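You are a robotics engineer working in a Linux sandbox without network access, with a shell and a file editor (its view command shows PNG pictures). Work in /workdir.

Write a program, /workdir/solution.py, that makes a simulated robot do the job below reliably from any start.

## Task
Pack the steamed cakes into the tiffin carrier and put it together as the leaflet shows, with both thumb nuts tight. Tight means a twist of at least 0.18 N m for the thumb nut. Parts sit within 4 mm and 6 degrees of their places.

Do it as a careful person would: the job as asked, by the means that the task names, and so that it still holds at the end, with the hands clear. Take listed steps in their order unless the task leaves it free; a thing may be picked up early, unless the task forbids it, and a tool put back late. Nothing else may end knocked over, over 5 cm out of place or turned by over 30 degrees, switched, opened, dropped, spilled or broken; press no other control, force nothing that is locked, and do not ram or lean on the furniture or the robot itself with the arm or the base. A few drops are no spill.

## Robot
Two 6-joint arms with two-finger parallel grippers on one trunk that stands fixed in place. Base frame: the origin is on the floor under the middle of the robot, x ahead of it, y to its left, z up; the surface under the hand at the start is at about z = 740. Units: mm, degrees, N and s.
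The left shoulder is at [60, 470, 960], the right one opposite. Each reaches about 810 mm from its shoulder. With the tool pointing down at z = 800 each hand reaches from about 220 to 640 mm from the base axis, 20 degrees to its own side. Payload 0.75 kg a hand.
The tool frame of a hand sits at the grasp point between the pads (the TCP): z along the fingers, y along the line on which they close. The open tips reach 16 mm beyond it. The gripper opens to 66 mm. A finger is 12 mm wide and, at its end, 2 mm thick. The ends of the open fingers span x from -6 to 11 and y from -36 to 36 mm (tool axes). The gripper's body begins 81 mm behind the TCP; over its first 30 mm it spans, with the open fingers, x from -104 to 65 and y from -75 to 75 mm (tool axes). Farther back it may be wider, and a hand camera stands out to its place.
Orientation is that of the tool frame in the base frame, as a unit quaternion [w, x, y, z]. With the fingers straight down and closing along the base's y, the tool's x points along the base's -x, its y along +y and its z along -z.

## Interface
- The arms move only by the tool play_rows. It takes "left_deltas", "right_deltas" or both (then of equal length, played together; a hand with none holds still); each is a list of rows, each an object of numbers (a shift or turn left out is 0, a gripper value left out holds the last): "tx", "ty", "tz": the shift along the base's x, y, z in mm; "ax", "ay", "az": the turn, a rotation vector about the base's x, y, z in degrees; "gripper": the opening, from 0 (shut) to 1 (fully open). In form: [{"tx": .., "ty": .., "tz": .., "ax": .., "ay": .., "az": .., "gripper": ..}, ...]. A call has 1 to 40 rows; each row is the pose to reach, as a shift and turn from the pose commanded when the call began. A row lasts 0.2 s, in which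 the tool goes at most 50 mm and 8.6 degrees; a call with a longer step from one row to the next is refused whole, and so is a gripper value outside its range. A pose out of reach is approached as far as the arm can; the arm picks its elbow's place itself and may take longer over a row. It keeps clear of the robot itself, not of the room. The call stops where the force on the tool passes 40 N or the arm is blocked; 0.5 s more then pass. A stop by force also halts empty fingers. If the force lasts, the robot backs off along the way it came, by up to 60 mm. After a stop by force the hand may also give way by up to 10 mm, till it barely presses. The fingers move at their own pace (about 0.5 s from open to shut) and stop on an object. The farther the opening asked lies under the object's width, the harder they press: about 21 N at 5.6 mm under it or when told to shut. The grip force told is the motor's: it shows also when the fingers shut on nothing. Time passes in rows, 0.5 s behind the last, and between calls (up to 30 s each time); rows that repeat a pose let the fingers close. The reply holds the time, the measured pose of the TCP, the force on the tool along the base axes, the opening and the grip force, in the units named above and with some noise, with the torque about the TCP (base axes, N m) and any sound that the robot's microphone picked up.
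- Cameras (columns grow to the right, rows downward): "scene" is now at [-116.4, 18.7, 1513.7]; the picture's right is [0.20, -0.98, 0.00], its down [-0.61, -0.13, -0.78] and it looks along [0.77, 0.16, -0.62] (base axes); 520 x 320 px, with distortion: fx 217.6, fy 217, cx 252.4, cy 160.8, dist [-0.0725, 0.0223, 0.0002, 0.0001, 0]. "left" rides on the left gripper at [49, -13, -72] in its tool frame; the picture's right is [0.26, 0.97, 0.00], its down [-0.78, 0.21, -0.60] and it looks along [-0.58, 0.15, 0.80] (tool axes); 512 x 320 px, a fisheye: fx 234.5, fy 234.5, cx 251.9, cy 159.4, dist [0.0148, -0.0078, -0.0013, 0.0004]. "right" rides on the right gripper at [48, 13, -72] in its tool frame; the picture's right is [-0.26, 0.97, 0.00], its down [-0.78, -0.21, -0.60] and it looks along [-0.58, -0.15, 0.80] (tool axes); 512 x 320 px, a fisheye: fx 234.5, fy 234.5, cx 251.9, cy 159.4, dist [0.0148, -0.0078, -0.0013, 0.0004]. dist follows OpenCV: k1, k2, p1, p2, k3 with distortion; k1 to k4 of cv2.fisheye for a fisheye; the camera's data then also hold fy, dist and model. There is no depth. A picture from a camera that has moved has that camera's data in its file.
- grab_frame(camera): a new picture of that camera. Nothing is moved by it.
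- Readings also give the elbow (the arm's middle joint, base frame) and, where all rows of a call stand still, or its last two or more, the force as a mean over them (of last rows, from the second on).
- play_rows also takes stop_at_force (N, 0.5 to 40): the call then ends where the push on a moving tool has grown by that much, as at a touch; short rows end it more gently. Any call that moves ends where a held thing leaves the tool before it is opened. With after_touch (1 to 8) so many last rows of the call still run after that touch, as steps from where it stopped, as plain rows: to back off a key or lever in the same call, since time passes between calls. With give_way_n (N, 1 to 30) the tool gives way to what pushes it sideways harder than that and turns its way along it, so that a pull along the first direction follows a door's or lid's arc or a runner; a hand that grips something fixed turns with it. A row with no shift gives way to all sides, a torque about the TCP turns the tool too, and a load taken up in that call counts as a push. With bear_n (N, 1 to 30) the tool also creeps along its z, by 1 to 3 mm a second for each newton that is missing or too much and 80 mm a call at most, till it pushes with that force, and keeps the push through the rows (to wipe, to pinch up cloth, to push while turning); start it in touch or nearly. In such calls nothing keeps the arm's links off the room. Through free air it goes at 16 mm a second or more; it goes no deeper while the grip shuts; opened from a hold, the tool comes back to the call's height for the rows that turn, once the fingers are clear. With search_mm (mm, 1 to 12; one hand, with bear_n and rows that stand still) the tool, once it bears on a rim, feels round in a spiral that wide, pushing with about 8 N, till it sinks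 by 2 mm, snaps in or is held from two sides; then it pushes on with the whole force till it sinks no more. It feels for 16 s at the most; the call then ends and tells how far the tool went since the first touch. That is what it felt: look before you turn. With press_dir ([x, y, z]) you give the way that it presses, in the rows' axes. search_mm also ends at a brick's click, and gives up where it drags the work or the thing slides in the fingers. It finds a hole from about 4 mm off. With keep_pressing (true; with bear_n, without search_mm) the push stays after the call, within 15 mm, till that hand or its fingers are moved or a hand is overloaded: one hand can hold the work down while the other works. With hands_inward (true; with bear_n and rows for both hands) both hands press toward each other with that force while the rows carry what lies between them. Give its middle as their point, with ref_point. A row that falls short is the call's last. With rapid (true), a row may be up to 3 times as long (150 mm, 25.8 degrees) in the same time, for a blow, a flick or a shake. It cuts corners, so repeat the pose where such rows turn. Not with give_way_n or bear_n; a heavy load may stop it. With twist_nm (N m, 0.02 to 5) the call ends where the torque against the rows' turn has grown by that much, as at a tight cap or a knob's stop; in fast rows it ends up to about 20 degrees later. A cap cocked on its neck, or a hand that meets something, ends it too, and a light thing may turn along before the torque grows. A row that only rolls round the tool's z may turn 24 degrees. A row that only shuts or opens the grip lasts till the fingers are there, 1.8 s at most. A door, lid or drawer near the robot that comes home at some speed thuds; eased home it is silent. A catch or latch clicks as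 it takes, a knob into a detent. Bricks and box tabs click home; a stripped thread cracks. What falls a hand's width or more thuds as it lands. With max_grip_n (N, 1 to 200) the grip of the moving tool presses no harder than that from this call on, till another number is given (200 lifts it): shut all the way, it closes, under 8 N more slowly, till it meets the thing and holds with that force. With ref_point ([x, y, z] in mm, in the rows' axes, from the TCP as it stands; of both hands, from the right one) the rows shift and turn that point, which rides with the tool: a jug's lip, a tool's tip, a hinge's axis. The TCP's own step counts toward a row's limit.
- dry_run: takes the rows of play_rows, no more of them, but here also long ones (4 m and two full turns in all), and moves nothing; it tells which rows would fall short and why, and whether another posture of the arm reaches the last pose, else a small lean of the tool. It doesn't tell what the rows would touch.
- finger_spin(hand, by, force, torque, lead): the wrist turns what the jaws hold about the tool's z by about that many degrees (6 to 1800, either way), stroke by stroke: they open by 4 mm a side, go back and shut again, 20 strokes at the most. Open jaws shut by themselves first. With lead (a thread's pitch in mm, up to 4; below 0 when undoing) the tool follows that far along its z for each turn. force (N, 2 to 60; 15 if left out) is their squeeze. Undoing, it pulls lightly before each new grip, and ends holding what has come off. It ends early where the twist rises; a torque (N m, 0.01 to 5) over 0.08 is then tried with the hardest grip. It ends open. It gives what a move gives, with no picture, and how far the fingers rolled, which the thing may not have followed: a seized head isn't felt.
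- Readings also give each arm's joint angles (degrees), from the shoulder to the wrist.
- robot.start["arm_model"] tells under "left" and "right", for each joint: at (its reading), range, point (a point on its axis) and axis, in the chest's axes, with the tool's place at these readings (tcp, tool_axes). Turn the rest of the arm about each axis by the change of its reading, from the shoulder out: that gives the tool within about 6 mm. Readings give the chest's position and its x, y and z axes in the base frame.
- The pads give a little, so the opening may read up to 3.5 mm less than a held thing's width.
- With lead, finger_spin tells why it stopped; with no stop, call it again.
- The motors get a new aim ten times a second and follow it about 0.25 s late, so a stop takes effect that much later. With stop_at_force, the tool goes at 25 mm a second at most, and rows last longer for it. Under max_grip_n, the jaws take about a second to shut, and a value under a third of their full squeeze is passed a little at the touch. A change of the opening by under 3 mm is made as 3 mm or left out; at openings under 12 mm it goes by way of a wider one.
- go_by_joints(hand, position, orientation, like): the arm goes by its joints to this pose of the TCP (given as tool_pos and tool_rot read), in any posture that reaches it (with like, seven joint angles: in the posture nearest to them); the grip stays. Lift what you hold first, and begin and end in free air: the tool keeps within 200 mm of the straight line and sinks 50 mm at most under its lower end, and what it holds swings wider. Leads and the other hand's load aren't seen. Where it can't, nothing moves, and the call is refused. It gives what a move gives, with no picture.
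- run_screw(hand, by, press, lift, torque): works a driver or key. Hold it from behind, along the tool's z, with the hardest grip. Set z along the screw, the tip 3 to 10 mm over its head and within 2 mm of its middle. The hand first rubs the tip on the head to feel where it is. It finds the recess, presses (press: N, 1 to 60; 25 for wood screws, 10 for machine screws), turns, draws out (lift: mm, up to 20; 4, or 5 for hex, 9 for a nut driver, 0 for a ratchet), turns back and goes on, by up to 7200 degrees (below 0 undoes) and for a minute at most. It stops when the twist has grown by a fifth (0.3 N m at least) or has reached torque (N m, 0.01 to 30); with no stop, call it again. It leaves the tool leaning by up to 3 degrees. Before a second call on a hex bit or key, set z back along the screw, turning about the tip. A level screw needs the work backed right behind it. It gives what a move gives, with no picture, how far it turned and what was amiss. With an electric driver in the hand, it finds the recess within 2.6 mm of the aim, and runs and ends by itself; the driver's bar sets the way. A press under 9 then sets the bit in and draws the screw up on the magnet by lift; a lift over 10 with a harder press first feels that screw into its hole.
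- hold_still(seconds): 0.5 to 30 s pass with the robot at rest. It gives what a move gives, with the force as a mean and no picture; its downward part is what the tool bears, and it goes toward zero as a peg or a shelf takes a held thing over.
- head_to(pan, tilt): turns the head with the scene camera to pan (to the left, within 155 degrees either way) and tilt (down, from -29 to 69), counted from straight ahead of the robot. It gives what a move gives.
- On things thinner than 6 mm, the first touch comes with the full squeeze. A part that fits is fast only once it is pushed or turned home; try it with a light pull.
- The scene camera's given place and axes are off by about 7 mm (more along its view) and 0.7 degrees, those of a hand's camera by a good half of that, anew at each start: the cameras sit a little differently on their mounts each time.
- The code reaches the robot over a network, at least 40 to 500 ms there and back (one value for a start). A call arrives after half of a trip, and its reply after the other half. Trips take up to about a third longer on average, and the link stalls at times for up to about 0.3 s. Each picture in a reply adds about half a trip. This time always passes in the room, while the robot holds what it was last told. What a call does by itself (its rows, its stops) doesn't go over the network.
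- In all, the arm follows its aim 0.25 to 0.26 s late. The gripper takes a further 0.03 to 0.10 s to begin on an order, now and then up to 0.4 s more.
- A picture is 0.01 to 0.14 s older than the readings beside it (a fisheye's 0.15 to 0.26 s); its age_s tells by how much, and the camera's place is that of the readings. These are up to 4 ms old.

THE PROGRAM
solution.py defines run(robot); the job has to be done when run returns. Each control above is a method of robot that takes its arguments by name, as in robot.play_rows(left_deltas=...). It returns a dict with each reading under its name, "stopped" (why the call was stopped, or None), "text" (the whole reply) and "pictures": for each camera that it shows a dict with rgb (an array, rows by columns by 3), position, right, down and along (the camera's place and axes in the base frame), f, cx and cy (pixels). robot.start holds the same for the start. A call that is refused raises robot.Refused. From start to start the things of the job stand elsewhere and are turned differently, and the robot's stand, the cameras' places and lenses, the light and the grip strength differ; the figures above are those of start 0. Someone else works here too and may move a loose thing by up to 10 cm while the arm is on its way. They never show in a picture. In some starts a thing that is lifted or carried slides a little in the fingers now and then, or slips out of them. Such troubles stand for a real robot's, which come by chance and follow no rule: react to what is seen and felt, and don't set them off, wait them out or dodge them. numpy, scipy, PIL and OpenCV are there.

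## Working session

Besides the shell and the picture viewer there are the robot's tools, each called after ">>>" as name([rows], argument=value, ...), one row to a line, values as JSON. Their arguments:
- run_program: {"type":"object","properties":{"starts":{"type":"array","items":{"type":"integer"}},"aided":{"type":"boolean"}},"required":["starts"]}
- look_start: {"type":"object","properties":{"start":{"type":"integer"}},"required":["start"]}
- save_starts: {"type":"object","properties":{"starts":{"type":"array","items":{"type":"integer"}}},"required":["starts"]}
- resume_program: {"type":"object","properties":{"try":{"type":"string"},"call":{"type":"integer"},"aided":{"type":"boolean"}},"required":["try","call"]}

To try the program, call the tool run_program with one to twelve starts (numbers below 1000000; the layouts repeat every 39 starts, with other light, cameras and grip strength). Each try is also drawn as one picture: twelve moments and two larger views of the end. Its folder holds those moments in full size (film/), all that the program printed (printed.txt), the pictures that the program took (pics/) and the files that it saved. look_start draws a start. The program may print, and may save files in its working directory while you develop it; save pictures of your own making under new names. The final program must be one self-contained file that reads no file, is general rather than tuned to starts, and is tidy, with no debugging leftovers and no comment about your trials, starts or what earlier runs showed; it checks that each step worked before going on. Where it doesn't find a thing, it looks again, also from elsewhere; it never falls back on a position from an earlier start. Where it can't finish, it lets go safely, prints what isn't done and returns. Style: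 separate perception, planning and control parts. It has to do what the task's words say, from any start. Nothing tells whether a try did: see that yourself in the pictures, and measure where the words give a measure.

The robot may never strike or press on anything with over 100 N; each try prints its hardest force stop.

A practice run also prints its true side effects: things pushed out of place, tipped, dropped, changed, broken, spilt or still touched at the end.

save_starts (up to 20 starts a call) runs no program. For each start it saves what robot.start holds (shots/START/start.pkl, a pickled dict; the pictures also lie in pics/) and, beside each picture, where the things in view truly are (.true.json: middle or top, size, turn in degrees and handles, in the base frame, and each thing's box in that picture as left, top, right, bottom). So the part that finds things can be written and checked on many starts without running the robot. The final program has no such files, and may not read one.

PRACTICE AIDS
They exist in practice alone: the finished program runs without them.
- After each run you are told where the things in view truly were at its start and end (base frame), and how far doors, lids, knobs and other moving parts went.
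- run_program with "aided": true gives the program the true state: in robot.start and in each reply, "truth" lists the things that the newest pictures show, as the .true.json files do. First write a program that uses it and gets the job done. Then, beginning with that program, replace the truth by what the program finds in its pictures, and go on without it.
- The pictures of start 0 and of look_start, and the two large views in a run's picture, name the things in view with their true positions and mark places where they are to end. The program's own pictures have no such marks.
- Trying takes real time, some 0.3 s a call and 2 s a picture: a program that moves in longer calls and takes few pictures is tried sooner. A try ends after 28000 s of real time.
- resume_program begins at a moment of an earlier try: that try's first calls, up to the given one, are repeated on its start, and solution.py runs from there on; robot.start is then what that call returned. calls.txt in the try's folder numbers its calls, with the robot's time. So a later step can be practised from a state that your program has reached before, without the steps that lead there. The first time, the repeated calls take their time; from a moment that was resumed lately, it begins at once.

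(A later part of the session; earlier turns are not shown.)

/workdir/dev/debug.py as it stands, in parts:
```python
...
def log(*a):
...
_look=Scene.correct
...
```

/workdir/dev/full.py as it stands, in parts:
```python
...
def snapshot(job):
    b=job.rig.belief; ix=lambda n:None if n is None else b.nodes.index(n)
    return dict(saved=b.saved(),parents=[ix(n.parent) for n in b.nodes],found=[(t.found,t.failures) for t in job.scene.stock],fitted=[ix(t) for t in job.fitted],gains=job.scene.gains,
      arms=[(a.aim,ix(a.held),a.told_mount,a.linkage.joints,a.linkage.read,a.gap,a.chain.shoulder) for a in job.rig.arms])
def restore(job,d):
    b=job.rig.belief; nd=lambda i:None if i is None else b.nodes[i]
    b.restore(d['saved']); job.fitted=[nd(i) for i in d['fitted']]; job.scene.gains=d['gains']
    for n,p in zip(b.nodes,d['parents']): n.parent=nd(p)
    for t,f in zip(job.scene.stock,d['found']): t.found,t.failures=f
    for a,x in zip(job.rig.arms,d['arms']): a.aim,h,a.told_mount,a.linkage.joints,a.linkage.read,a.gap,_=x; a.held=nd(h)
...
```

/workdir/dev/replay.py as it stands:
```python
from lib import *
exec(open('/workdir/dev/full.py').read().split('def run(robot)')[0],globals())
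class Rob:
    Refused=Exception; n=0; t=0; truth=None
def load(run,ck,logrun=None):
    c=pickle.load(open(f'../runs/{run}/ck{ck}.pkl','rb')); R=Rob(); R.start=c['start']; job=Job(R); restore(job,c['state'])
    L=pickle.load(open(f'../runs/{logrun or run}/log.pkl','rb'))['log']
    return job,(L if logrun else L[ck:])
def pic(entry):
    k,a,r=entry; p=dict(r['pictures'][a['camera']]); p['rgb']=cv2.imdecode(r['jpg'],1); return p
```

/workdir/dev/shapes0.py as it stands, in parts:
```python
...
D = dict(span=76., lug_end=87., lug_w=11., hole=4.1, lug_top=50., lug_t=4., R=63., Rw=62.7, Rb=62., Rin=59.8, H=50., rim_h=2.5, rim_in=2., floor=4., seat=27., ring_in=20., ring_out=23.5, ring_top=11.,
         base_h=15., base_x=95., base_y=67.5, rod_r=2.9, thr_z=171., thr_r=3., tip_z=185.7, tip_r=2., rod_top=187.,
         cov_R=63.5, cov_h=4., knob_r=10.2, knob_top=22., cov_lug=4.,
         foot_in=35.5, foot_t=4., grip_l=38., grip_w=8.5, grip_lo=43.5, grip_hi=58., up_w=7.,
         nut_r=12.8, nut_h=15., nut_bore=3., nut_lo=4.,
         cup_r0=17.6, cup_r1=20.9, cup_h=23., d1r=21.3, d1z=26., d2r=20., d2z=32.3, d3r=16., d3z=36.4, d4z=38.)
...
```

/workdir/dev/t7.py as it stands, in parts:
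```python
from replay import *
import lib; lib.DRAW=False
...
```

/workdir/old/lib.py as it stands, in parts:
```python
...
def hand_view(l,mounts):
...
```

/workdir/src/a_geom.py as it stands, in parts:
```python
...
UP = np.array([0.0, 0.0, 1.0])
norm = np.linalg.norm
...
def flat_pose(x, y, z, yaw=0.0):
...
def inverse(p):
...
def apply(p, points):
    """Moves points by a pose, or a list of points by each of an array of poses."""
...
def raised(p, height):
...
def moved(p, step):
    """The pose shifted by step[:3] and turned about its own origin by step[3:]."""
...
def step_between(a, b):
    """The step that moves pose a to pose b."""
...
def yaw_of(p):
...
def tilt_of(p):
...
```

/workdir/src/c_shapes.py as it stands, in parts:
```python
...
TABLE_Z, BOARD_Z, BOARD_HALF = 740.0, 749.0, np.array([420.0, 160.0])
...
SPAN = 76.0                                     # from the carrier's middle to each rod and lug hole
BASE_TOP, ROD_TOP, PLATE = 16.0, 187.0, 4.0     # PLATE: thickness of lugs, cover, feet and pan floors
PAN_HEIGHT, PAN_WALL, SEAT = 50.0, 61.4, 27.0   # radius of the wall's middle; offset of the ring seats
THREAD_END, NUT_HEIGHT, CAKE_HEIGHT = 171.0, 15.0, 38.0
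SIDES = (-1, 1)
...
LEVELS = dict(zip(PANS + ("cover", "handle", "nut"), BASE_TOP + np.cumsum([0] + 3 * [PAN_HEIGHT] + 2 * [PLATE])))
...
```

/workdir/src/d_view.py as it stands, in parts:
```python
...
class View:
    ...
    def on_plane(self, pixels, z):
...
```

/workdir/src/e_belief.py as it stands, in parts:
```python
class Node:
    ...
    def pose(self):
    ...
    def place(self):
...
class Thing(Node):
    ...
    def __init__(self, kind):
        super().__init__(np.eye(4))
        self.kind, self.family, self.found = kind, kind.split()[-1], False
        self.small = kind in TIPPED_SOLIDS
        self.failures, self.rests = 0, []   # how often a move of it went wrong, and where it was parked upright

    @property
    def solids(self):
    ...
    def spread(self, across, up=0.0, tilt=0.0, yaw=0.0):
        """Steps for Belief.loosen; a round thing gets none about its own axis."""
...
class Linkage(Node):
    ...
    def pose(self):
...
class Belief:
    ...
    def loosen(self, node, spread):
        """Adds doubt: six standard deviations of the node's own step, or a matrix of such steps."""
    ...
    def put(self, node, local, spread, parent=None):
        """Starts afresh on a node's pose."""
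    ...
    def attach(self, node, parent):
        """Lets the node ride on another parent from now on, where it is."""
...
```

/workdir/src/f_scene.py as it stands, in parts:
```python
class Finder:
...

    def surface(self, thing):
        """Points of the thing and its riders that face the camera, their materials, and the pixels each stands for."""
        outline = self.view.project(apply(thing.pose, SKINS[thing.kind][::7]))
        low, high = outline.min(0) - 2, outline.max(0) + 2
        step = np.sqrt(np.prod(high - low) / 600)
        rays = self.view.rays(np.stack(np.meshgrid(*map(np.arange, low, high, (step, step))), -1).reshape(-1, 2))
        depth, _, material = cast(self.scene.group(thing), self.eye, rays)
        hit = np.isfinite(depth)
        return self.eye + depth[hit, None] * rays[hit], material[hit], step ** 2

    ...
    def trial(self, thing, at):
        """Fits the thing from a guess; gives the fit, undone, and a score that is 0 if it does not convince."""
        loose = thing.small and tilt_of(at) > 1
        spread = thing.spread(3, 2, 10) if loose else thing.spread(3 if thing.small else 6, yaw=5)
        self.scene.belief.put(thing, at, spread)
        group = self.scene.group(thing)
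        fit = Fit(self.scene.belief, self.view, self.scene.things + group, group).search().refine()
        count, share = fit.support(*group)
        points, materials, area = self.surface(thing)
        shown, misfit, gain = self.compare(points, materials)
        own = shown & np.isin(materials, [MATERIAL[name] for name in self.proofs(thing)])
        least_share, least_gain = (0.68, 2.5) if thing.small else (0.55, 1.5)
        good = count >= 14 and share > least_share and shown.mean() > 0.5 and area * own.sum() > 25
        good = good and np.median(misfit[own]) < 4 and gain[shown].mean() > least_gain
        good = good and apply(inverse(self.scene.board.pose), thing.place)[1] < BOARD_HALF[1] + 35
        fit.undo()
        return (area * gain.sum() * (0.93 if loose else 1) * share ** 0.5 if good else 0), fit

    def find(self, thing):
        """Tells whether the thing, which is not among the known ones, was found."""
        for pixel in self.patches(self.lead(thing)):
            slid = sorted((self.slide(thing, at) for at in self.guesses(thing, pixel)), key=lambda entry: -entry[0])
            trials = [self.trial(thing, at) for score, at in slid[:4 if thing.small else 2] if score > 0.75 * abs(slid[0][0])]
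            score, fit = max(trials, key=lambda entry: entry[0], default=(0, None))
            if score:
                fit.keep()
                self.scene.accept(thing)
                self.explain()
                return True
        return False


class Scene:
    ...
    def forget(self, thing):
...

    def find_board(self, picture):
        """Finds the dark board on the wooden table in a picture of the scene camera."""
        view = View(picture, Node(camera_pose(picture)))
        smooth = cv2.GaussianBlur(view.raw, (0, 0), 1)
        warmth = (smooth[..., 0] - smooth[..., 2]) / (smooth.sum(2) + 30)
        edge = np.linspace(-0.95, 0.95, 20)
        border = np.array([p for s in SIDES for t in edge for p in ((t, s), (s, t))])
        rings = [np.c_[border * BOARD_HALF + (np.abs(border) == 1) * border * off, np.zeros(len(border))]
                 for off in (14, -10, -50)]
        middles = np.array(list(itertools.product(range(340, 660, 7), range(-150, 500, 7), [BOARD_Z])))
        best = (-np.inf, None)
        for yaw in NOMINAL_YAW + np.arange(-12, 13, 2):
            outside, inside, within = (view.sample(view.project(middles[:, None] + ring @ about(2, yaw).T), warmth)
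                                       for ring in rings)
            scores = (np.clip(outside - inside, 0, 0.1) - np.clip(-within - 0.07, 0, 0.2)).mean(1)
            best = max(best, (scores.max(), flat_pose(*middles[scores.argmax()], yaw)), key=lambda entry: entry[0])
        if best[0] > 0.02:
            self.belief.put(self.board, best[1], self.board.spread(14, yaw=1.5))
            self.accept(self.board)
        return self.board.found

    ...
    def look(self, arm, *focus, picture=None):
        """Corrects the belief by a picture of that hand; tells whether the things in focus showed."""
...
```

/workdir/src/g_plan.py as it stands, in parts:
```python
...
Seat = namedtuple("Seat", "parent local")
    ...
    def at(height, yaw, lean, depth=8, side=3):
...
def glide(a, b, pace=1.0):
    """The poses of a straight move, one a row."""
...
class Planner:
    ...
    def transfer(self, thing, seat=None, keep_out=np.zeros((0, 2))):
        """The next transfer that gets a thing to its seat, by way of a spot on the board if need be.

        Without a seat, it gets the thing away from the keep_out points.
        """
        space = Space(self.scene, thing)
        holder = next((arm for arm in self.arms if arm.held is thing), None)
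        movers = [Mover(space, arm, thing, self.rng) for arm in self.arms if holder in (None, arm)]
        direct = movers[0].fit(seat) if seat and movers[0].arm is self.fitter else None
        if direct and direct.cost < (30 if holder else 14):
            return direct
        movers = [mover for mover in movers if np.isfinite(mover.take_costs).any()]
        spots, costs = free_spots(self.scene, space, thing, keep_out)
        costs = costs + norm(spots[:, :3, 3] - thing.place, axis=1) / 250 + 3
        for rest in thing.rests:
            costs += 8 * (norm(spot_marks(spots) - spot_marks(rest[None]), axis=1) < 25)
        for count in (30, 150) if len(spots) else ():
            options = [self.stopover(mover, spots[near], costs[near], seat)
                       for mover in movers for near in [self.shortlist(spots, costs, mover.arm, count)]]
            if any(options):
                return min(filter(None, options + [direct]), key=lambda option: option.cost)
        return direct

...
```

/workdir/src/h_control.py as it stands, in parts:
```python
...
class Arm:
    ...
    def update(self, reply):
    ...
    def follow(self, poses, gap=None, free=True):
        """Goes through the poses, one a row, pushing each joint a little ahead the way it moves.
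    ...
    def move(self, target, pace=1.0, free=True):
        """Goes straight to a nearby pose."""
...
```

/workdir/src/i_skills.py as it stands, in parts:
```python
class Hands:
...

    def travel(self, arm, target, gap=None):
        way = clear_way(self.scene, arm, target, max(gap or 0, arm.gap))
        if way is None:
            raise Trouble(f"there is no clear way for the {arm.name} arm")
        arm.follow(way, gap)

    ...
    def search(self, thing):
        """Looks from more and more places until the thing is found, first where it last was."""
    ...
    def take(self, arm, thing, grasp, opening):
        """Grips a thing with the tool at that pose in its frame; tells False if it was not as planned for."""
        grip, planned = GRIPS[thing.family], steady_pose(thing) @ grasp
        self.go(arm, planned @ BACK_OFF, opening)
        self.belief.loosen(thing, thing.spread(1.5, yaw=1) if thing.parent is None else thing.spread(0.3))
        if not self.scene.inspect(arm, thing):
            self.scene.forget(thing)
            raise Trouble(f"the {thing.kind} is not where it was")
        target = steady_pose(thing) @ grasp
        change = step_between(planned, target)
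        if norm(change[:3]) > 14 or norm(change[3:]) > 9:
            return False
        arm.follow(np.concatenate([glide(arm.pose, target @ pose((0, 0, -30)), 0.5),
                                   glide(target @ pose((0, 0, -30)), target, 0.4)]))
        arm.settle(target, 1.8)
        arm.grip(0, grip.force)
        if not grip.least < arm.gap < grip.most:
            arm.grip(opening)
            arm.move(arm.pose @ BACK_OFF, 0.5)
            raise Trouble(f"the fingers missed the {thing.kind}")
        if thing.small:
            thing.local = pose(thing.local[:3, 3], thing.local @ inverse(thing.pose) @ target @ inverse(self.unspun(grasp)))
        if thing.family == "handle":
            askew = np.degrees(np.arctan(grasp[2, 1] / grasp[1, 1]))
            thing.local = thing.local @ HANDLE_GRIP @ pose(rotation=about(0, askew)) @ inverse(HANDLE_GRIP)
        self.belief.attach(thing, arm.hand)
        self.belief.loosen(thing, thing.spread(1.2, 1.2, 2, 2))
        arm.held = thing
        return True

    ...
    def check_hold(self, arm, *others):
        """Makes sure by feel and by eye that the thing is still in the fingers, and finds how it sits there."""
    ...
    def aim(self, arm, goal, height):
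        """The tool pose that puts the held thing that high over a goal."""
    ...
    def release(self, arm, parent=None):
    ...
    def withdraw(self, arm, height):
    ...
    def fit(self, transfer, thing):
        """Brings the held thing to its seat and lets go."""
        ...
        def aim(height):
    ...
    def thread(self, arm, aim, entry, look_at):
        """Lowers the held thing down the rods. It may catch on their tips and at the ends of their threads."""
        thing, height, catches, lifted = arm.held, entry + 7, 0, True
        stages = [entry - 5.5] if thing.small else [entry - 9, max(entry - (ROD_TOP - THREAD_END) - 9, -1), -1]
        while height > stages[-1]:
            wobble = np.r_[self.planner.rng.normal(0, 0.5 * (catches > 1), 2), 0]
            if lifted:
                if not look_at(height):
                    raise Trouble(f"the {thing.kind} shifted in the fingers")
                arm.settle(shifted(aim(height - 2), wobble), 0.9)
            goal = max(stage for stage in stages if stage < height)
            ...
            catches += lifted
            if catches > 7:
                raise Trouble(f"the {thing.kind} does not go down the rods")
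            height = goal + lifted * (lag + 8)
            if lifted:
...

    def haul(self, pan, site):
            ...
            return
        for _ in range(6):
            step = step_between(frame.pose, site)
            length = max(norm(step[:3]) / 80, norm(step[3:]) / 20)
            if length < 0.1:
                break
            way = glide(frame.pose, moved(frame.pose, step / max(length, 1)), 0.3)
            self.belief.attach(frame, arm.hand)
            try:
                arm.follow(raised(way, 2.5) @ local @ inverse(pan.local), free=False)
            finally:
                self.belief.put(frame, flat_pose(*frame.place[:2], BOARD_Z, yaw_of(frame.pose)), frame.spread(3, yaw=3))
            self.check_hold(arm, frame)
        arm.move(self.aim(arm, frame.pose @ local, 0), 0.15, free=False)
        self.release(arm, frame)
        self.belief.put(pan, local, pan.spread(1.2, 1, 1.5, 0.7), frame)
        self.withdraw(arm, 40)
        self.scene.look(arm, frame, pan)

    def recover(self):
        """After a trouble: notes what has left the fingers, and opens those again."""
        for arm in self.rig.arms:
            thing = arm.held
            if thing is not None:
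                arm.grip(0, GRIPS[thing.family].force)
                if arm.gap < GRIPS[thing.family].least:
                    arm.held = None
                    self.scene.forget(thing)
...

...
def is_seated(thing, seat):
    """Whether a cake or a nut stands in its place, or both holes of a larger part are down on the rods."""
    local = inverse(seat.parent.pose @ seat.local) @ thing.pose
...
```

```bash
cd /workdir && cat runs/020_start0/log.txt | sed 's/ axis \[[^]]*\]//; s/look [0-9.]*s//; s/dyaw/dy/g; s/in hand .* rel/rel/' | cut -c1-330 | head -60
```

```text
  PLAN nut [390.1 138.  778.9] yaw 15.0 tilt 0.5 left held -> seat [538.4 230.3 923. ] yaw 99.7 tilt 0.0 cost 4.0 lean 0>0 (0.1s)
  [524] t=997  frame 489 0.73 true[2 4 0] tilt 0/0 dy -0; nut 61 0.98 true[3 5 0] tilt 0/1; 
     rel [ 76.4  -0.2 208. ] yaw -170.1 tilt 0.2 F [-8.5, 3.0, -3.6]
  [526] t=1000  frame 474 0.76 true[3 4 0] tilt 0/0 dy 0; nut 61 1.00 true[3 6 1] tilt 0/0; 
     rel [ 77.    0.6 197.1] yaw -170.3 tilt 0.3 F [-2.7, 1.7, -1.1]
   settled [-0.2 -0.1  1.6  0.1 -0.  -0.1]
  [528] t=1002  frame 508 0.74 true[3 3 0] tilt 0/0 dy 0; nut 61 1.00 true[3 5 0] tilt 0/0; 
     rel [ 77.2  -0.2 190.8] yaw -170.1 tilt 0.2 F [-5.6, 3.1, -1.8]
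  [529] stopped: stopped in row 3 (left hand): it sank and bears again, or is held from two sides; the commanded pose is now the measured one
TRY (0, 0) 4 5 12.0s stopped in row 3 (left hand): it sank and bears again, or is held from two sides; the commanded pose is now the measured one ['right_joint angles: [-0.7, -16.2, 0.0, 112.4, 0.8, 86.3, 7.9]', 'right_elbow: [34.0, -470.0, 1265.0]', "left joints allow a turn about the tool's z of: [300.0, -50.0]", 'the left too
  [530] t=1014  frame 478 0.76 true[3 4 0] tilt 0/0 dy 0; nut 56 0.71 true[4 3 0] tilt 16/37; 
     rel [ 79.6   1.3 183.3] yaw -170.8 tilt 15.7 F [7.5, -2.2, 4.3]
   TRUTH [('tiffin fr', [537.0, 303.0, 842.0], -90.0, 0), ('thumb nut', [538.0, 222.0, 939.0], -92.0, 37), ('thumb nut', [538.0, 379.0, 930.0], 23.0, 0)]
  [533] t=1019  frame 239 0.91 true[3 4 0] tilt 0/0 dy 0; nut 58 0.71 true[4 3 1] tilt 0/22; 
     rel [ 77.9  -0.6 190.8] yaw -170.1 tilt 0.4 F [-4.4, 1.9, -2.5]
   settled [-0.  -1.7  0.6 -0.1 -0.2  0. ]
  [536] t=1022  frame 245 0.87 true[4 4 0] tilt 0/0 dy 0; nut 59 0.68 true[4 3 1] tilt 0/21; 
     rel [ 78.7   2.1 189.6] yaw -170.0 tilt 0.3 F [2.0, -0.8, -0.2]
  [537] stopped: stopped in row 3 (left hand): it sank and bears again, or is held from two sides; the commanded pose is now the measured one
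TRY (2, 0) 4 5 5.6s stopped in row 3 (left hand): it sank and bears again, or is held from two sides; the commanded pose is now the measured one ['right_joint angles: [-0.7, -16.2, 0.0, 112.4, 0.8, 86.3, 7.9]', 'right_elbow: [34.0, -470.0, 1265.0]', "left joints allow a turn about the tool's z of: [290.0, -50.0]", 'the left tool
  [538] t=1028  frame 253 0.72 true[3 4 0] tilt 0/0 dy 0; nut 54 0.54 true[4 1 1] tilt 2/25; 
     rel [ 87.6   7.  184.2] yaw -169.7 tilt 2.1 F [3.3, -2.1, 0.8]
   TRUTH [('tiffin fr', [537.0, 303.0, 842.0], -90.0, 0), ('thumb nut', [543.0, 218.0, 940.0], -103.0, 25), ('thumb nut', [538.0, 379.0, 930.0], 23.0, 0)]
  [541] t=1032  frame 240 0.92 true[4 4 0] tilt 0/0 dy 0; nut 54 0.52 true[4 1 0] tilt 1/26; 
     rel [ 77.1  -0.7 191.9] yaw -169.9 tilt 0.5 F [8.5, -3.6, 0.9]
   settled [-0.2  0.  -0.2  0.1  0.1 -0. ]
  [543] t=1034  frame 228 0.92 true[4 4 0] tilt 0/0 dy 0; nut 54 0.54 true[4 1 0] tilt 0/26; 
     rel [ 76.6  -1.8 189. ] yaw -170.1 tilt 0.2 F [2.7, -1.6, -0.8]
  [544] stopped: stopped in row 3 (left hand): it sank and bears again, or is held from two sides; the commanded pose is now the measured one
TRY (-2, 0) 4 5 19.3s stopped in row 3 (left hand): it sank and bears again, or is held from two sides; the commanded pose is now the measured one ['right_joint angles: [-0.7, -16.2, 0.0, 112.4, 0.8, 86.3, 7.9]', 'right_elbow: [34.0, -470.0, 1265.0]', "left joints allow a turn about the tool's z of: [290.0, -50.0]", 'the left to
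  [545] t=1053  frame 231 0.89 true[3 4 0] tilt 0/0 dy 0; nut 46 0.54 true[4 2 0] tilt 1/26; 
     rel [ 81.3   1.2 181.5] yaw -168.2 tilt 0.7 F [2.8, -0.7, 3.7]
   TRUTH [('tiffin fr', [533.0, 299.0, 842.0], -92.0, 0), ('thumb nut', [531.0, 220.0, 938.0], -104.0, 26), ('thumb nut', [536.0, 375.0, 930.0], 21.0, 0)]
  [548] t=1057  frame 230 0.92 true[3 4 0] tilt 0/0 dy 0; nut 54 0.52 true[4 1 0] tilt 0/26; 
     rel [ 75.8  -0.1 194. ] yaw -170.2 tilt 0.4 F [-4.0, 1.6, -2.1]
   settled [-0.  -1.1 -0.3 -0.3 -0.1 -0.1]
  [551] t=1060  frame 234 0.89 true[3 4 0] tilt 0/0 dy 0; nut 53 0.60 true[3 1 1] tilt 0/26; 
     rel [ 75.8   0.4 189.2] yaw -170.1 tilt 0.1 F [5.7, -2.7, 1.7]
  [552] stopped: stopped in row 3 (left hand): it sank and bears again, or is held from two sides; the commanded pose is now the measured one
TRY (0, 2) 4 5 12.1s stopped in row 3 (left hand): it sank and bears again, or is held from two sides; the commanded pose is now the measured one ['right_joint angles: [-0.7, -16.2, 0.0, 112.4, 0.8, 86.3, 7.9]', 'right_elbow: [34.0, -470.0, 1265.0]', "left joints allow a turn about the tool's z of: [290.0, -60.0]", 'the left too
  [553] t=1072  frame 278 0.72 true[3 4 0] tilt 0/0 dy 0; nut 54 0.61 true[4 1 1] tilt 2/25; 
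     rel [ 82.9   7.8 186.6] yaw -170.1 tilt 2.0 F [3.0, -1.9, 1.7]
   TRUTH [('tiffin fr', [533.0, 299.0, 842.0], -92.0, 0), ('thumb nut', [537.0, 219.0, 942.0], -105.0, 25), ('thumb nut', [536.0, 375.0, 930.0], 21.0, 0)]
  [556] t=1076  frame 229 0.92 true[3 4 0] tilt 0/0 dy 0; nut 51 0.57 true[4 1 1] tilt 0/26; 
     rel [ 77.3  -0.2 192.1] yaw -170.2 tilt 0.3 F [8.1, -3.2, 1.2]
   settled [ 0.1  0.3 -0.2 -0.   0.   0.1]
  [559] t=1079  frame 226 0.90 true[3 4 0] tilt 0/0 dy 0; nut 52 0.56 true[3 1 1] tilt 0/26; 
     rel [ 78.3   0.5 189.1] yaw -169.9 tilt 0.3 F [3.7, -2.5, 0.5]
  [560] stopped: stopped in row 3 (left hand): it sank and bears again, or is held from two sides; the commanded pose is now the measured one
TRY (0, -2) 4 5 18.7s stopped in row 3 (left hand): it sank and bears again, or is held from two sides; the commanded pose is now the measured one ['right_joint angles: [-0.7, -16.2, 0.0, 112.4, 0.8, 86.3, 7.9]', 'right_elbow: [34.0, -470.0, 1265.0]', "left joints allow a turn about the tool's z of: [300.0, -50.0]", 'the left to
  [561] t=1098  frame 417 0.60 true[3 4 0] tilt 0/0 dy 0; nut 57 0.42 true[ 3  1 -2] tilt 9/49; 
     rel [ 96.6   8.2 132.9] yaw -168.8 tilt 8.6 F [5.9, -3.6, 3.6]
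   TRUTH [('tiffin fr', [533.0, 299.0, 842.0], -92.0, 0), ('thumb nut', [538.0, 204.0, 891.0], -109.0, 49), ('thumb nut', [536.0, 375.0, 930.0], 21.0, 0)]
  [564] t=1103  frame 251 0.46 true[  6  -5 -10] tilt 0/6 dy 1; nut 53 0.68 true[ 4  0 -2] tilt 3/42; 
     rel [ 83.4  -5.6 183.6] yaw -170.1 tilt 2.7 F [-1.3, -1.1, -7.0]
   settled [-4.8 -9.6 -1.6 -0.3  0.2 -1.1]
  [567] t=1108  frame 210 0.41 true[ 6 -3 -8] tilt 0/5 dy 1; nut 56 0.57 true[ 3  0 -2] tilt 1/39; 
     rel [ 84.4  -2.6 187.9] yaw -171.0 tilt 0.7 F [6.3, -6.6, -2.3]
  [568] stopped: stopped in row 3 (left hand): it sank and bears again, or is held from two sides; the commanded pose is now the measured one
TRY (2, 2) 8 5 8.0s stopped in row 3 (left hand): it sank and bears again, or is held from two sides; the commanded pose is now the measured one ['right_joint angles: [-0.7, -16.2, 0.0, 112.4, 0.8, 86.3, 7.9]', 'right_elbow: [34.0, -470.0, 1265.0]', "left joints allow a turn about the tool's z of: [290.0, -60.0]", 'the left tool
```

```bash
cd /workdir && for s in 0 3 8 13; do echo "### $s"; awk '/== screw/{on=1} /== tighten/{on=0} on&&/-- fit/{c=0} on&&/settled/{c++} on&&/in hand.*rel/{last=$0} on&&/THREADED/{sub(/.*rel/,"",last); print "tries",c,substr(last,1,22); want=1} want&&/^     nut /{print substr($0,1,30); want=0}' runs/019_start$s/log.txt; done; grep -n 'look' runs/019_start0/log.txt | sed -n '/\[32[0-9]\]\|\[33[0-9]\]/p' | cut -c1-120; cd dev; python3 - <<'E'
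import cv2,glob,numpy as np,pickle
d=pickle.load(open('/workdir/runs/019_start0/log.pkl','rb'))['log']
def P(n): return cv2.imdecode(d[n-1][2]['jpg'],1)[...,::-1]
ims=[P(n) for n in (329,337) if d[n-1][0]=='grab_frame']
for s,pat in ((3,'SITS handle'),(8,'SITS handle'),(13,'SITS handle')):
    L=open(f'/workdir/runs/019_start{s}/log.txt').read().split('\n'); i=[k for k,l in enumerate(L) if pat in l][0]
    n=int([l for l in L[:i] if ' look ' in l][-1].split(']')[0].split('[')[1])
    d=pickle.load(open(f'/workdir/runs/019_start{s}/log.pkl','rb'))['log']; ims.append(P(n))
ims=ims[:4]
cv2.imwrite('/workdir/v/a.png',cv2.resize(np.vstack([np.hstack(ims[:2]),np.hstack(ims[2:4])]),None,fx=1.3,fy=1.3,interpolation=cv2.INTER_CUBIC))
E
```

```text
### 0
tries 1  [-76.6   1.  182.7] y
     nut [-0.4  0.8  6.2] in t
tries 4  [ 75.7   2.5 183.7] y
     nut [-0.8  2.4  7. ] in t
### 3
tries 1  [-77.   -0.7 183.3] y
     nut [0.  0.4 6.2] in tool
tries 1  [ 76.1  -0.7 182.3] y
     nut [-0.1 -0.2  6.3] in t
### 8
tries 1  [-76.5   0.9 182. ] y
     nut [0.4 0.3 5.8] in tool
tries 2  [ 76.1   0.5 181.2] y
     nut [0.6 0.1 5.9] in tool
### 13
tries 2  [-76.2   0.  183.3] y
     nut [0.2 0.4 6.7] in tool
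tries 2  [ 76.1   0.1 181.4] y
     nut [-0.2 -0.1  7.6] in t
335:  [321] t=650 look 0.4s frame 88 0.98 true[2 5 0] tilt 0/0 dyaw -0; handle 187 0.66 true[4 5 0] tilt 0/0 dyaw 0; 
338:  [323] t=654 look 0.4s frame 110 0.95 true[2 5 0] tilt 0/0 dyaw -0; handle 188 0.56 true[4 5 0] tilt 1/1 dyaw 1; 
341:  [325] t=656 look 0.4s frame 110 0.88 true[2 5 0] tilt 0/0 dyaw -0; handle 186 0.60 true[3 5 0] tilt 1/0 dyaw 0; 
344:  [329] t=662 look 0.5s frame 147 0.90 true[2 5 0] tilt 0/0 dyaw -0; handle 335 0.72 true[3 6 1] tilt 0/0 dyaw -0; 
348:  [331] t=668 look 0.2s nut 82 0.96 true[4 4 0] tilt 0/0; 
351:  [335] t=675 look 0.1s nut 60 1.00 true[4 4 0] tilt 1/0; 
355:  [337] t=681 look 0.5s frame 610 0.64 true[2 5 0] tilt 0/0 dyaw -0; nut 60 1.00 true[4 5 1] tilt 0/1; 
357:  [339] t=683 look 0.4s frame 630 0.60 true[3 5 0] tilt 0/0 dyaw -0; nut 60 0.97 true[4 5 0] tilt 0/1; 
```

View /workdir/v/a.png

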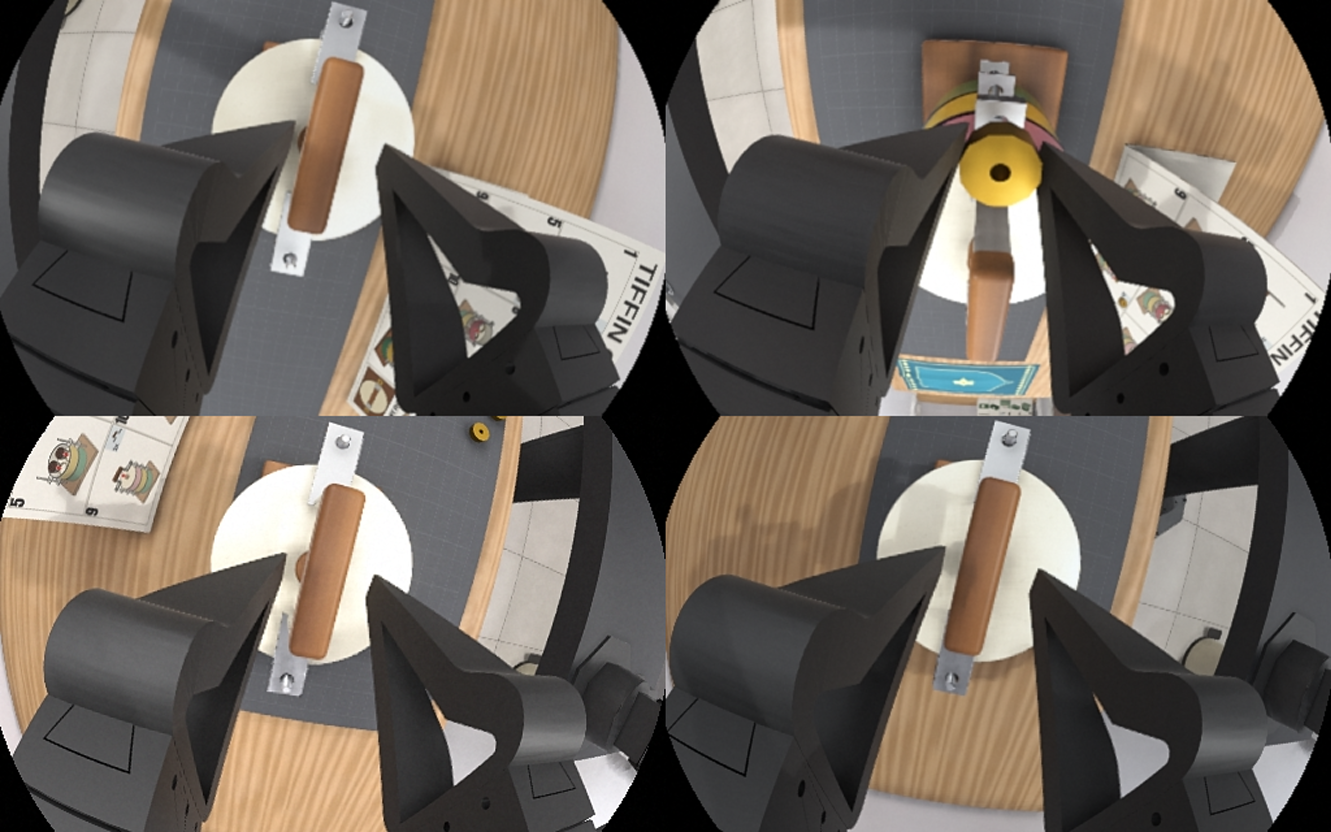

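```bash
cd /workdir/dev && cat > t8.py <<'E'
from replay import *
DRAW=False
import lib
def go(run,ck,logrun,count,tilt):
    job,L=load(run,ck,logrun); arm=job.rig.left; nut=arm.held; out=[]; k=0
    for e in L:
        if e[0]!='grab_frame':
            for a in job.rig.arms: a.update(e[2])
            continue
        job.rig.belief.loosen(nut,nut.spread(0.2,0.2,0.3,0.3))
        v=np.zeros((6,1)); v[4]=tilt; v[:3,0]=np.radians(tilt)*np.cross([0,1,0],nut.local[:3,3]-[0,0,12]); job.rig.belief.loosen(nut,v)
        view=job.scene.hand_view(arm,pic(e)); _look(job.scene,view,(job.scene.frame,nut))
        t=min([x for x in e[2]['truth'] if 'nut' in x['name']],key=lambda x:norm(nut.place-x['centre']))
        rel=inverse(job.scene.frame.pose)@nut.pose
        out.append(f"{tilt_of(nut.pose):.0f}/{t['tilt']}({job.scene.seen[nut][1]:.2f},{job.scene.seen[job.scene.frame][1]:.2f} {rel[0,3]:.1f},{rel[1,3]:.1f})"); k+=1
        if k==count: break
    print(tilt,*out)
for tilt in (0,2,5):
    go('019_start0',468,None,8,tilt); go('019_start0',522,None,6,tilt); go('019_start0',522,'020_start0',8,tilt)
go('019_start0',638,None,9,2)
E
sed -i 's/^from replay import \*/exec(open("replay.py").read())/' t8.py; OMP_NUM_THREADS=1 python3 t8.py
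```

```text
Traceback (most recent call last):
  File "/workdir/dev/t8.py", line 19, in <module>
    go('019_start0',468,None,8,tilt); go('019_start0',522,None,6,tilt); go('019_start0',522,'020_start0',8,tilt)
    ~~^^^^^^^^^^^^^^^^^^^^^^^^^^^^^^
  File "/workdir/dev/t8.py", line 12, in go
    view=job.scene.hand_view(arm,pic(e)); _look(job.scene,view,(job.scene.frame,nut))
                                          ^^^^^
NameError: name '_look' is not defined. Did you mean: 'look'?
```

```bash
cd /workdir/dev && sed -i 's/_look(job.scene/lib._look(job.scene/; s/^DRAW=False//' t8.py && OMP_NUM_THREADS=1 python3 t8.py
```

```text
0 1/7(0.68,0.71 79.1,-0.4) 1/6(0.65,0.78 75.6,-2.2) 1/6(0.65,0.77 77.1,-0.2) 1/6(0.70,0.77 77.3,1.8) 1/6(0.70,0.77 76.0,-0.0) 1/6(0.67,0.79 75.9,0.2) 1/5(0.70,0.76 78.0,-1.8) 1/5(0.70,0.76 77.4,-2.9)
0 0/0(0.98,0.70 77.0,2.0) 0/1(0.98,0.73 77.3,0.6) 1/0(0.92,0.77 77.7,0.5) 1/1(0.95,0.78 78.5,0.9) 0/0(0.98,0.78 76.4,-2.9) 1/0(0.95,0.76 75.6,-2.3)
0 0/1(0.98,0.73 76.4,-0.2) 0/0(1.00,0.76 77.0,0.6) 0/0(1.00,0.74 77.2,-0.2) 16/37(0.71,0.76 79.6,1.3) 0/22(0.71,0.91 77.9,-0.6) 0/21(0.68,0.87 78.7,2.1) 2/25(0.54,0.72 87.6,7.0) 1/26(0.52,0.92 77.1,-0.7)
2 1/7(0.70,0.71 79.0,-0.4) 1/6(0.65,0.78 75.5,-2.2) 2/6(0.75,0.74 76.9,-0.2) 3/6(0.70,0.76 77.0,1.8) 2/6(0.74,0.76 75.7,0.0) 3/6(0.68,0.79 75.6,0.2) 2/5(0.68,0.76 77.6,-1.8) 3/5(0.72,0.77 77.0,-2.9)
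2 0/0(0.98,0.70 77.0,2.0) 0/1(0.98,0.72 77.3,0.7) 1/0(0.92,0.77 77.8,0.5) 1/1(0.95,0.77 78.5,0.8) 0/0(0.98,0.79 76.4,-2.9) 0/0(0.95,0.76 75.6,-2.2)
2 0/1(0.98,0.73 76.4,-0.2) 0/0(1.00,0.77 77.1,0.6) 0/0(1.00,0.74 77.2,-0.2) 16/37(0.71,0.76 79.6,1.3) 1/22(0.69,0.91 77.9,-0.7) 1/21(0.70,0.87 78.5,1.9) 2/25(0.54,0.71 87.5,6.8) 6/26(0.76,0.93 75.1,-1.4)
5 3/7(0.71,0.71 78.7,-0.3) 2/6(0.63,0.77 75.3,-2.1) 4/6(0.84,0.74 76.6,-0.1) 5/6(0.74,0.77 76.6,1.9) 5/6(0.78,0.77 75.3,0.2) 5/6(0.69,0.79 75.3,0.3) 7/5(0.76,0.77 77.1,-1.7) 7/5(0.70,0.77 76.6,-2.8)
5 0/0(0.98,0.70 77.1,2.0) 0/1(0.98,0.72 77.3,0.7) 1/0(0.92,0.77 77.7,0.6) 1/1(0.95,0.78 78.5,0.9) 0/0(0.98,0.79 76.4,-2.9) 0/0(0.95,0.76 75.7,-2.2)
5 0/1(0.98,0.73 76.4,-0.2) 0/0(1.00,0.77 77.1,0.6) 0/0(1.00,0.74 77.2,-0.2) 16/37(0.70,0.76 79.5,1.3) 1/22(0.71,0.92 77.7,-0.8) 5/21(0.75,0.86 78.0,1.5) 1/25(0.59,0.71 87.4,6.5) 5/26(0.76,0.92 75.2,-1.5)
2 1/2(0.87,0.78 76.6,-0.9) 1/2(0.77,0.71 77.1,-0.5) 1/2(0.79,0.77 77.3,-1.8) 2/2(0.77,0.78 76.8,-2.6) 1/2(0.81,0.78 76.7,-2.4) 2/2(0.75,0.81 76.0,-3.2) 2/2(0.73,0.77 76.9,-3.2) 3/3(0.71,0.79 76.6,-3.1) 2/2(0.86,0.74 75.3,-0.2)
```

```bash
cd /workdir && python3 - <<'E'
def sub(f,a,b):
    s=open(f).read(); assert s.count(a)==1,(f,a,s.count(a)); open(f,'w').write(s.replace(a,b))
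sub('src/e_belief.py','''        self.failures, self.rests = 0, []   # how often a move of it went wrong, and where it was parked upright
''','''        self.failures, self.rests = 0, []   # how often a move of it went wrong, and where it was parked upright
        self.askew = False                  # it may sit crooked in the fingers, and is to be gripped anew
''')
sub('src/g_plan.py','''        direct = movers[0].fit(seat) if seat and movers[0].arm is self.fitter else None
        if direct and direct.cost < (30 if holder else 14):
            return direct
''','''        direct = movers[0].fit(seat) if seat and movers[0].arm is self.fitter else None
        if direct and holder and thing.askew:
            direct = direct._replace(cost=direct.cost + 100)
        if direct and direct.cost < (30 if holder else 14):
            return direct
''')
sub('src/i_skills.py','''        if thing.small:
            thing.local = pose(thing.local[:3, 3], thing''','''        thing.askew = thing.family == "nut" and tilt_of(thing.pose) > 5
        if thing.small:
            thing.local = pose(thing.local[:3, 3], thing''')
sub('src/i_skills.py','''            if catches > 7:
''','''            if catches > 8:
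                thing.askew = True
                self.withdraw(arm, entry + 20 - goal)
''')
sub('src/i_skills.py','''rng.normal(0, 0.5 * (catches > 1), 2), 0]''','''rng.normal(0, 0.25 * np.clip(catches - 1, 0, 5), 2), 0]''')
s=open('dev/full.py').read()
s=s.replace("found=[(t.found,t.failures) for t in job.scene.stock]","found=[(t.found,t.failures,t.rests,t.askew) for t in job.scene.stock]").replace("t.found,t.failures=f","t.found,t.failures,t.rests,t.askew=(*f,[],False)[:4]")
open('dev/full.py','w').write(s)
E
sed -n 286,335p src/g_plan.py; sed -n '/def fit(self, transfer/,/def haul/p' src/i_skills.py
```

```text
        if self.thing.small and (tilt_of(self.thing.pose) > 38 or self.holding):
            lying = 80 if self.thing.family == "cake" else 90
            tips.update({s * tip: cost for s in SIDES for tip, cost in ((9, 1.5), (18, 5), (lying, 30))})
        poses = pose(rotation=about(1, np.array(list(tips))))
        points = apply(poses, SKINS[self.thing.kind])
        return shifted(poses, -points.mean(1) * [1, 1, 0] - points.min(1) * UP), np.array(list(tips.values()))

    def park(self, spots, spot_costs):
        """The best transfer to one of these upright poses on the board, and that pose's index."""
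        rests, rest_costs = self.resting_poses()
        usable = np.flatnonzero(np.isfinite(self.take_costs))
        goals = (spots[:, None, None] @ (self.spins[::2 if self.thing.small else 1, None] @ rests)).reshape(-1, 4, 4)
        costs = (spot_costs[:, None, None] + np.zeros((len(goals) // len(spots) // len(rests), 1)) + rest_costs).ravel()
        poses = goals @ self.grasps[usable, None]
        bounds = self.take_costs[usable, None] + costs + column_strain(self.arm, poses, 2 * LIFT)
        bounds += travel(self.arm, poses) * self.holding
        cost, index = cheapest(bounds, lambda g, k: self.column_crowding(poses[g, k], 2 * LIFT))
        if index is None:
            return None, None
        transfer = Transfer(cost, self.arm, self.takes[usable[index[0]]], self.opening, goals[index[1]], None)
        return transfer, index[1] * len(spots) // len(goals)


def free_spots(scene, space, thing, keep_out):
    """Upright poses on the board in which the thing would stand free, and a cost for near neighbours."""
    grid = np.array(list(itertools.product(np.arange(-410, 411, 10.0), np.arange(-150, 151, 10.0), [0])))
    places = apply(scene.board.pose, grid)
    taken = cKDTree(np.vstack([space.points[::3, :2], keep_out]))
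    body = {"pan": 64, "cover": 64, "handle": 11, "cake": 22, "nut": 13}[thing.family]
    places = places[(taken.query(places[:, :2])[0] > body + 7) & (scene.inset(places) > min(body + 12, 50))]
    spots = pose(places[:, None], about(2, np.arange(0, 180, 180 if thing.small else 15))).reshape(-1, 4, 4)
    room = taken.query(spots[:, :2, 3])[0] - body
    if not thing.small:
        ends = apply(spots, [(s * x, 0, 0) for s in SIDES for x in (26, 52, 78)])
        room = np.minimum(room, taken.query(ends[..., :2])[0].min(1) - 14)
        room = np.where(scene.inset(ends).min(1) > (5 if thing.family == "handle" else -30), room, 0)
    return spots[room > 7], 60 / room[room > 7]


def spot_marks(spots):
    """Points that lie the farther apart the more the upright poses differ."""
    return np.c_[spots[:, :2, 3], 25 * heading(2 * yaw_of(spots))]


class Planner:
    """Decides on the next transfer, on where the frame is to stand, and on where to look from."""

    def __init__(self, scene):
        self.scene, self.arms, self.fitter = scene, scene.rig.arms, scene.rig.left
        self.rng = np.random.default_rng(0)
    def fit(self, transfer, thing):
        """Brings the held thing to its seat and lets go."""
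        arm, seat = transfer.arm, transfer.seat
        local = inverse(seat.parent.pose) @ transfer.goal
        entry, hover = entry_height(thing, seat), hover_height(thing, seat)

        def aim(height):
            return self.aim(arm, seat.parent.pose @ local, height)

        def look_at(height):
            self.check_hold(arm, self.scene.frame)
            return arm.miss(aim(height)) < 20 and np.isfinite(strain(arm, aim(height)))

        self.go(arm, aim(hover))
        if not look_at(hover):
            return
        if thing.family == "cake":
            arm.move(aim(entry + 6), 0.5)
            if not look_at(entry + 6):
                return
            arm.move(aim(12), 0.4)
            look_at(12)
            arm.settle(aim(12), 1.5)
            arm.move(aim(1), 0.15, free=False)
        else:
            arm.follow(np.concatenate([glide(arm.pose, aim(hover - 5), 0.5), glide(aim(hover - 5), aim(entry + 7), 0.4)]))
            self.thread(arm, aim, entry, look_at)
        self.release(arm, seat.parent)
        if thing.family == "nut":
            self.belief.put(thing, raised(local, entry - 6), thing.spread(0.2, 2), seat.parent)
        else:
            self.belief.put(thing, local, thing.spread(2, 1.5, 4) if thing.small else thing.spread(1.2, 2.5, 2, 0.7), seat.parent)
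        self.withdraw(arm, 40)

    def thread(self, arm, aim, entry, look_at):
        """Lowers the held thing down the rods. It may catch on their tips and at the ends of their threads."""
        thing, height, catches, lifted = arm.held, entry + 7, 0, True
        stages = [entry - 5.5] if thing.small else [entry - 9, max(entry - (ROD_TOP - THREAD_END) - 9, -1), -1]
        while height > stages[-1]:
            wobble = np.r_[self.planner.rng.normal(0, 0.25 * np.clip(catches - 1, 0, 5), 2), 0]
            if lifted:
                if not look_at(height):
                    raise Trouble(f"the {thing.kind} shifted in the fingers")
                arm.settle(shifted(aim(height - 2), wobble), 0.9)
            goal = max(stage for stage in stages if stage < height)
            arm.move(shifted(aim(goal), wobble), 0.12 if height - goal < 30 else 0.25, free=False)
            look_at(goal)
            holes = [(side * SPAN * (not thing.small), 0, 0) for side in SIDES]
            lag = (apply(thing.pose, holes) - apply(aim(goal) @ thing.local, holes))[:, 2].max()
            lifted = lag > (3 if thing.small else 4.5)
            catches += lifted
            if catches > 8:
                thing.askew = True
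                self.withdraw(arm, entry + 20 - goal)
                raise Trouble(f"the {thing.kind} does not go down the rods")
            height = goal + lifted * (lag + 8)
            if lifted:
                self.withdraw(arm, aim(height)[2, 3] - arm.pose[2, 3])

    def haul(self, pan, site):
```

```bash
cd /workdir && python3 - <<'E'
def sub(f,a,b):
    s=open(f).read(); assert s.count(a)==1,(f,a,s.count(a)); open(f,'w').write(s.replace(a,b))
f='src/i_skills.py'
sub(f,'''                self.withdraw(arm, entry + 20 - goal)
''','')
sub(f,'''    def travel(self, arm, target, gap=None):
''','''    def travel(self, arm, target, gap=None):
        if arm.held is not None and self.scene.on_rods(arm.held):
            self.withdraw(arm, BOARD_Z + ROD_TOP + 12 - arm.held.place[2])
''')
s=open(f).read()
a=s.index('        for _ in range(6):\n            step = step_between(frame.pose, site)'); b=s.index('    def recover(self)')
s=s[:a]+'''        try:
            for _ in range(6):
                step = step_between(frame.pose, site)
                length = max(norm(step[:3]) / 80, norm(step[3:]) / 20)
                if length < 0.1:
                    break
                self.slide(arm, local, moved(frame.pose, step / max(length, 1)))
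            arm.move(self.aim(arm, frame.pose @ local, 0), 0.15, free=False)
        finally:
            self.release(arm, frame)
            self.belief.put(pan, local, pan.spread(1.2, 1, 1.5, 0.7), frame)
            self.withdraw(arm, 40)
        self.scene.look(arm, frame, pan)

    def slide(self, arm, local, goal):
        """One stretch of a haul, with the pan held just over its place on the frame."""
        frame = self.scene.frame
        way = raised(glide(frame.pose, goal, 0.3), 2.5) @ local @ inverse(arm.held.local)
        self.belief.attach(frame, arm.hand)
        try:
            arm.follow(way, free=False)
        finally:
            self.belief.put(frame, flat_pose(*frame.place[:2], BOARD_Z, yaw_of(frame.pose)), frame.spread(3, yaw=3))
        self.check_hold(arm, frame)

'''+s[b:]
s=s.replace('''    if thing.small:
        return norm(local[:3, 3]) < 3.5 and tilt_of(local) < 5.5
''','''    if thing.small:
        return norm(local[:3, 3] * [1, 1, thing.family == "cake" or 0.25]) < 3.5 and tilt_of(local) < 5.5
''').replace('"""Whether a cake or a nut stands in its place, or both holes of a larger part are down on the rods."""','"""Whether a cake stands in its ring, a nut is on its rod, or both holes of a larger part are down on the rods."""')
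open(f,'w').write(s)
f='src/f_scene.py'
sub(f,'''    def find_board(self, picture):''','''    def on_rods(self, thing):
        """Whether a part of the carrier is over its place, and lower than the tips of the rods."""
        x, y, z = apply(inverse(self.frame.pose), thing.place)
        return thing.kind in LEVELS and np.hypot(abs(x) - SPAN * thing.small, y) < 12 and BASE_TOP - 5 < z < ROD_TOP + 3

    def find_board(self, picture):''')
sub(f,'''    def surface(self, thing):''','''    def threaded(self, thing, pixel):
        """Poses in which the thing could hang on the rods behind that pixel."""
        if thing.kind not in LEVELS or not self.scene.frame.found:
            return []
        caught = THREAD_END - (PAN_HEIGHT - PLATE) * (thing.family == "pan") + 10 * thing.small
        places = {(side * SPAN * thing.small, 0, z) for side in SIDES for z in (LEVELS[thing.kind], caught)}
        height, _, reach = self.MARKS[thing.family]
        poses = [self.scene.frame.pose @ pose(place) for place in sorted(places)]
        return [at for at in poses if norm(self.view.on_plane(pixel, at[2, 3] + height) - apply(at, height * UP)) < reach + 8]

    def surface(self, thing):''')
sub(f,'''        self.scene.belief.put(thing, at, spread)
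''','''        self.scene.belief.put(thing, at, spread)
        if self.scene.frame.found and self.scene.on_rods(thing):
            self.scene.belief.put(thing, at, thing.spread(2, 4, 4, 2))
''')
sub(f,'''            trials = [self.trial(thing, at) for score, at in slid[:4 if thing.small else 2] if score > 0.75 * abs(slid[0][0])]
''','''            best = [at for score, at in slid[:4 if thing.small else 2] if score > 0.75 * abs(slid[0][0])]
            trials = [self.trial(thing, at) for at in best + self.threaded(thing, pixel)]
''')
E
cd dev; cat > t9.py <<'E'
exec(open("replay.py").read())
import lib,re
# forget a fitted part and find it again in the check picture
for run in ('019_start0','019_start3','019_start8','019_start13'):
    Ls=open(f'../runs/{run}/log.txt').read().split('\n'); D=pickle.load(open(f'../runs/{run}/log.pkl','rb'))['log']
    for i,l in enumerate(Ls):
        m=re.match(r'== .*\[(\d+)\]',l); kind=None
        if m and 'SITS' in Ls[i-1] and 'cake' not in Ls[i-1]: kind=Ls[i-1].split('SITS ')[1].split(' off')[0]; n=pn=int(m[1])
        m=re.match(r'  -- __enter__ \[(\d+)\]',l)
        if m and 'THREADED' in Ls[i-2]+Ls[i-1]: kind='nut'; n=int(m[1]); pn=int(re.search(r'\[(\d+)\] t=',' '.join(Ls[i+1:i+3]))[1])
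        if not kind: continue
        job,_=load(run,n); arm=job.rig.left
        for e in D[n:pn]:
            if e[0]!='grab_frame': [a.update(e[2]) for a in job.rig.arms]
        t=[t for t in job.scene.stock if t.kind==kind and t.parent is not None and (kind!='nut' or t not in job.fitted)][0]; was=t.pose
        job.scene.forget(t); t0=time.process_time()
        lib._look(job.scene,job.scene.hand_view(arm,pic(D[pn-1])),())
        print(run,kind,t.found,step_between(was,t.pose)[:3],f'{tilt_of(t.pose):.1f}',is_seated(t,Seat(job.scene.frame,pose((np.sign((inverse(job.scene.frame.pose)@was)[0,3])*SPAN*t.small,0,LEVELS[kind])))),f'{time.process_time()-t0:.1f}s')
E
OMP_NUM_THREADS=1 python3 t9.py
```

```text
019_start0 green pan True [-0.1  0.1  0.1] 0.1 True 1.3s
019_start0 yellow pan True [-0.1 -0.   0.1] 0.3 True 2.1s
019_start0 pink pan True [-0.1 -0.   0.3] 0.4 True 1.1s
019_start0 cover False [ 227.5 -242.  -175. ] 0.0 False 0.9s
019_start0 handle True [-0.   0.   0.1] 0.1 True 0.9s
019_start0 nut True [ 0.4  0.2 -1.2] 1.0 True 1.7s
019_start0 nut True [ 2.7 -0.7 -1.7] 3.1 True 1.2s
019_start3 green pan True [-0.1 -0.1  0.1] 0.1 True 1.2s
019_start3 yellow pan True [-0.1  0.   0.2] 0.3 True 2.3s
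019_start3 pink pan True [-0.1  0.   0.4] 0.1 True 1.5s
019_start3 cover False [0. 0. 0.] 0.5 True 0.6s
019_start3 handle True [-0.1  0.1  0.2] 3.2 True 0.8s
019_start3 nut True [ 0.5 -1.2 -2. ] 0.7 True 1.4s
019_start3 nut True [-1.   1.2 -0.8] 0.7 True 1.9s
019_start8 green pan True [-0.1 -0.2  0. ] 0.4 True 1.2s
019_start8 yellow pan False [-0.1 -0.6 58.9] 0.0 False 1.7s
019_start8 pink pan True [ 0.1 -0.2  0. ] 0.2 True 1.4s
019_start8 cover False [ 258.  -294.2 -174.1] 0.0 False 1.1s
019_start8 handle True [0.1 0.  0.1] 0.7 True 1.0s
019_start8 nut True [ 0.  -1.1 -1.9] 0.5 True 1.7s
019_start8 nut True [-0.4  0.3 -1.4] 0.3 True 1.8s
019_start13 green pan True [-0.1 -0.   0.1] 0.3 True 1.6s
019_start13 yellow pan False [ 0.1 -1.  58.2] 0.0 False 1.2s
019_start13 pink pan True [-0.1  0.1  0.3] 0.3 True 1.3s
019_start13 cover False [  77.5  -57.6 -166.3] 0.0 False 1.1s
019_start13 handle True [-0.  -0.   0.2] 0.5 True 0.9s
019_start13 nut True [ 0.6 -1.1 -1.3] 0.3 True 1.8s
019_start13 nut True [0.2 0.3 1.1] 0.6 True 0.9s
```

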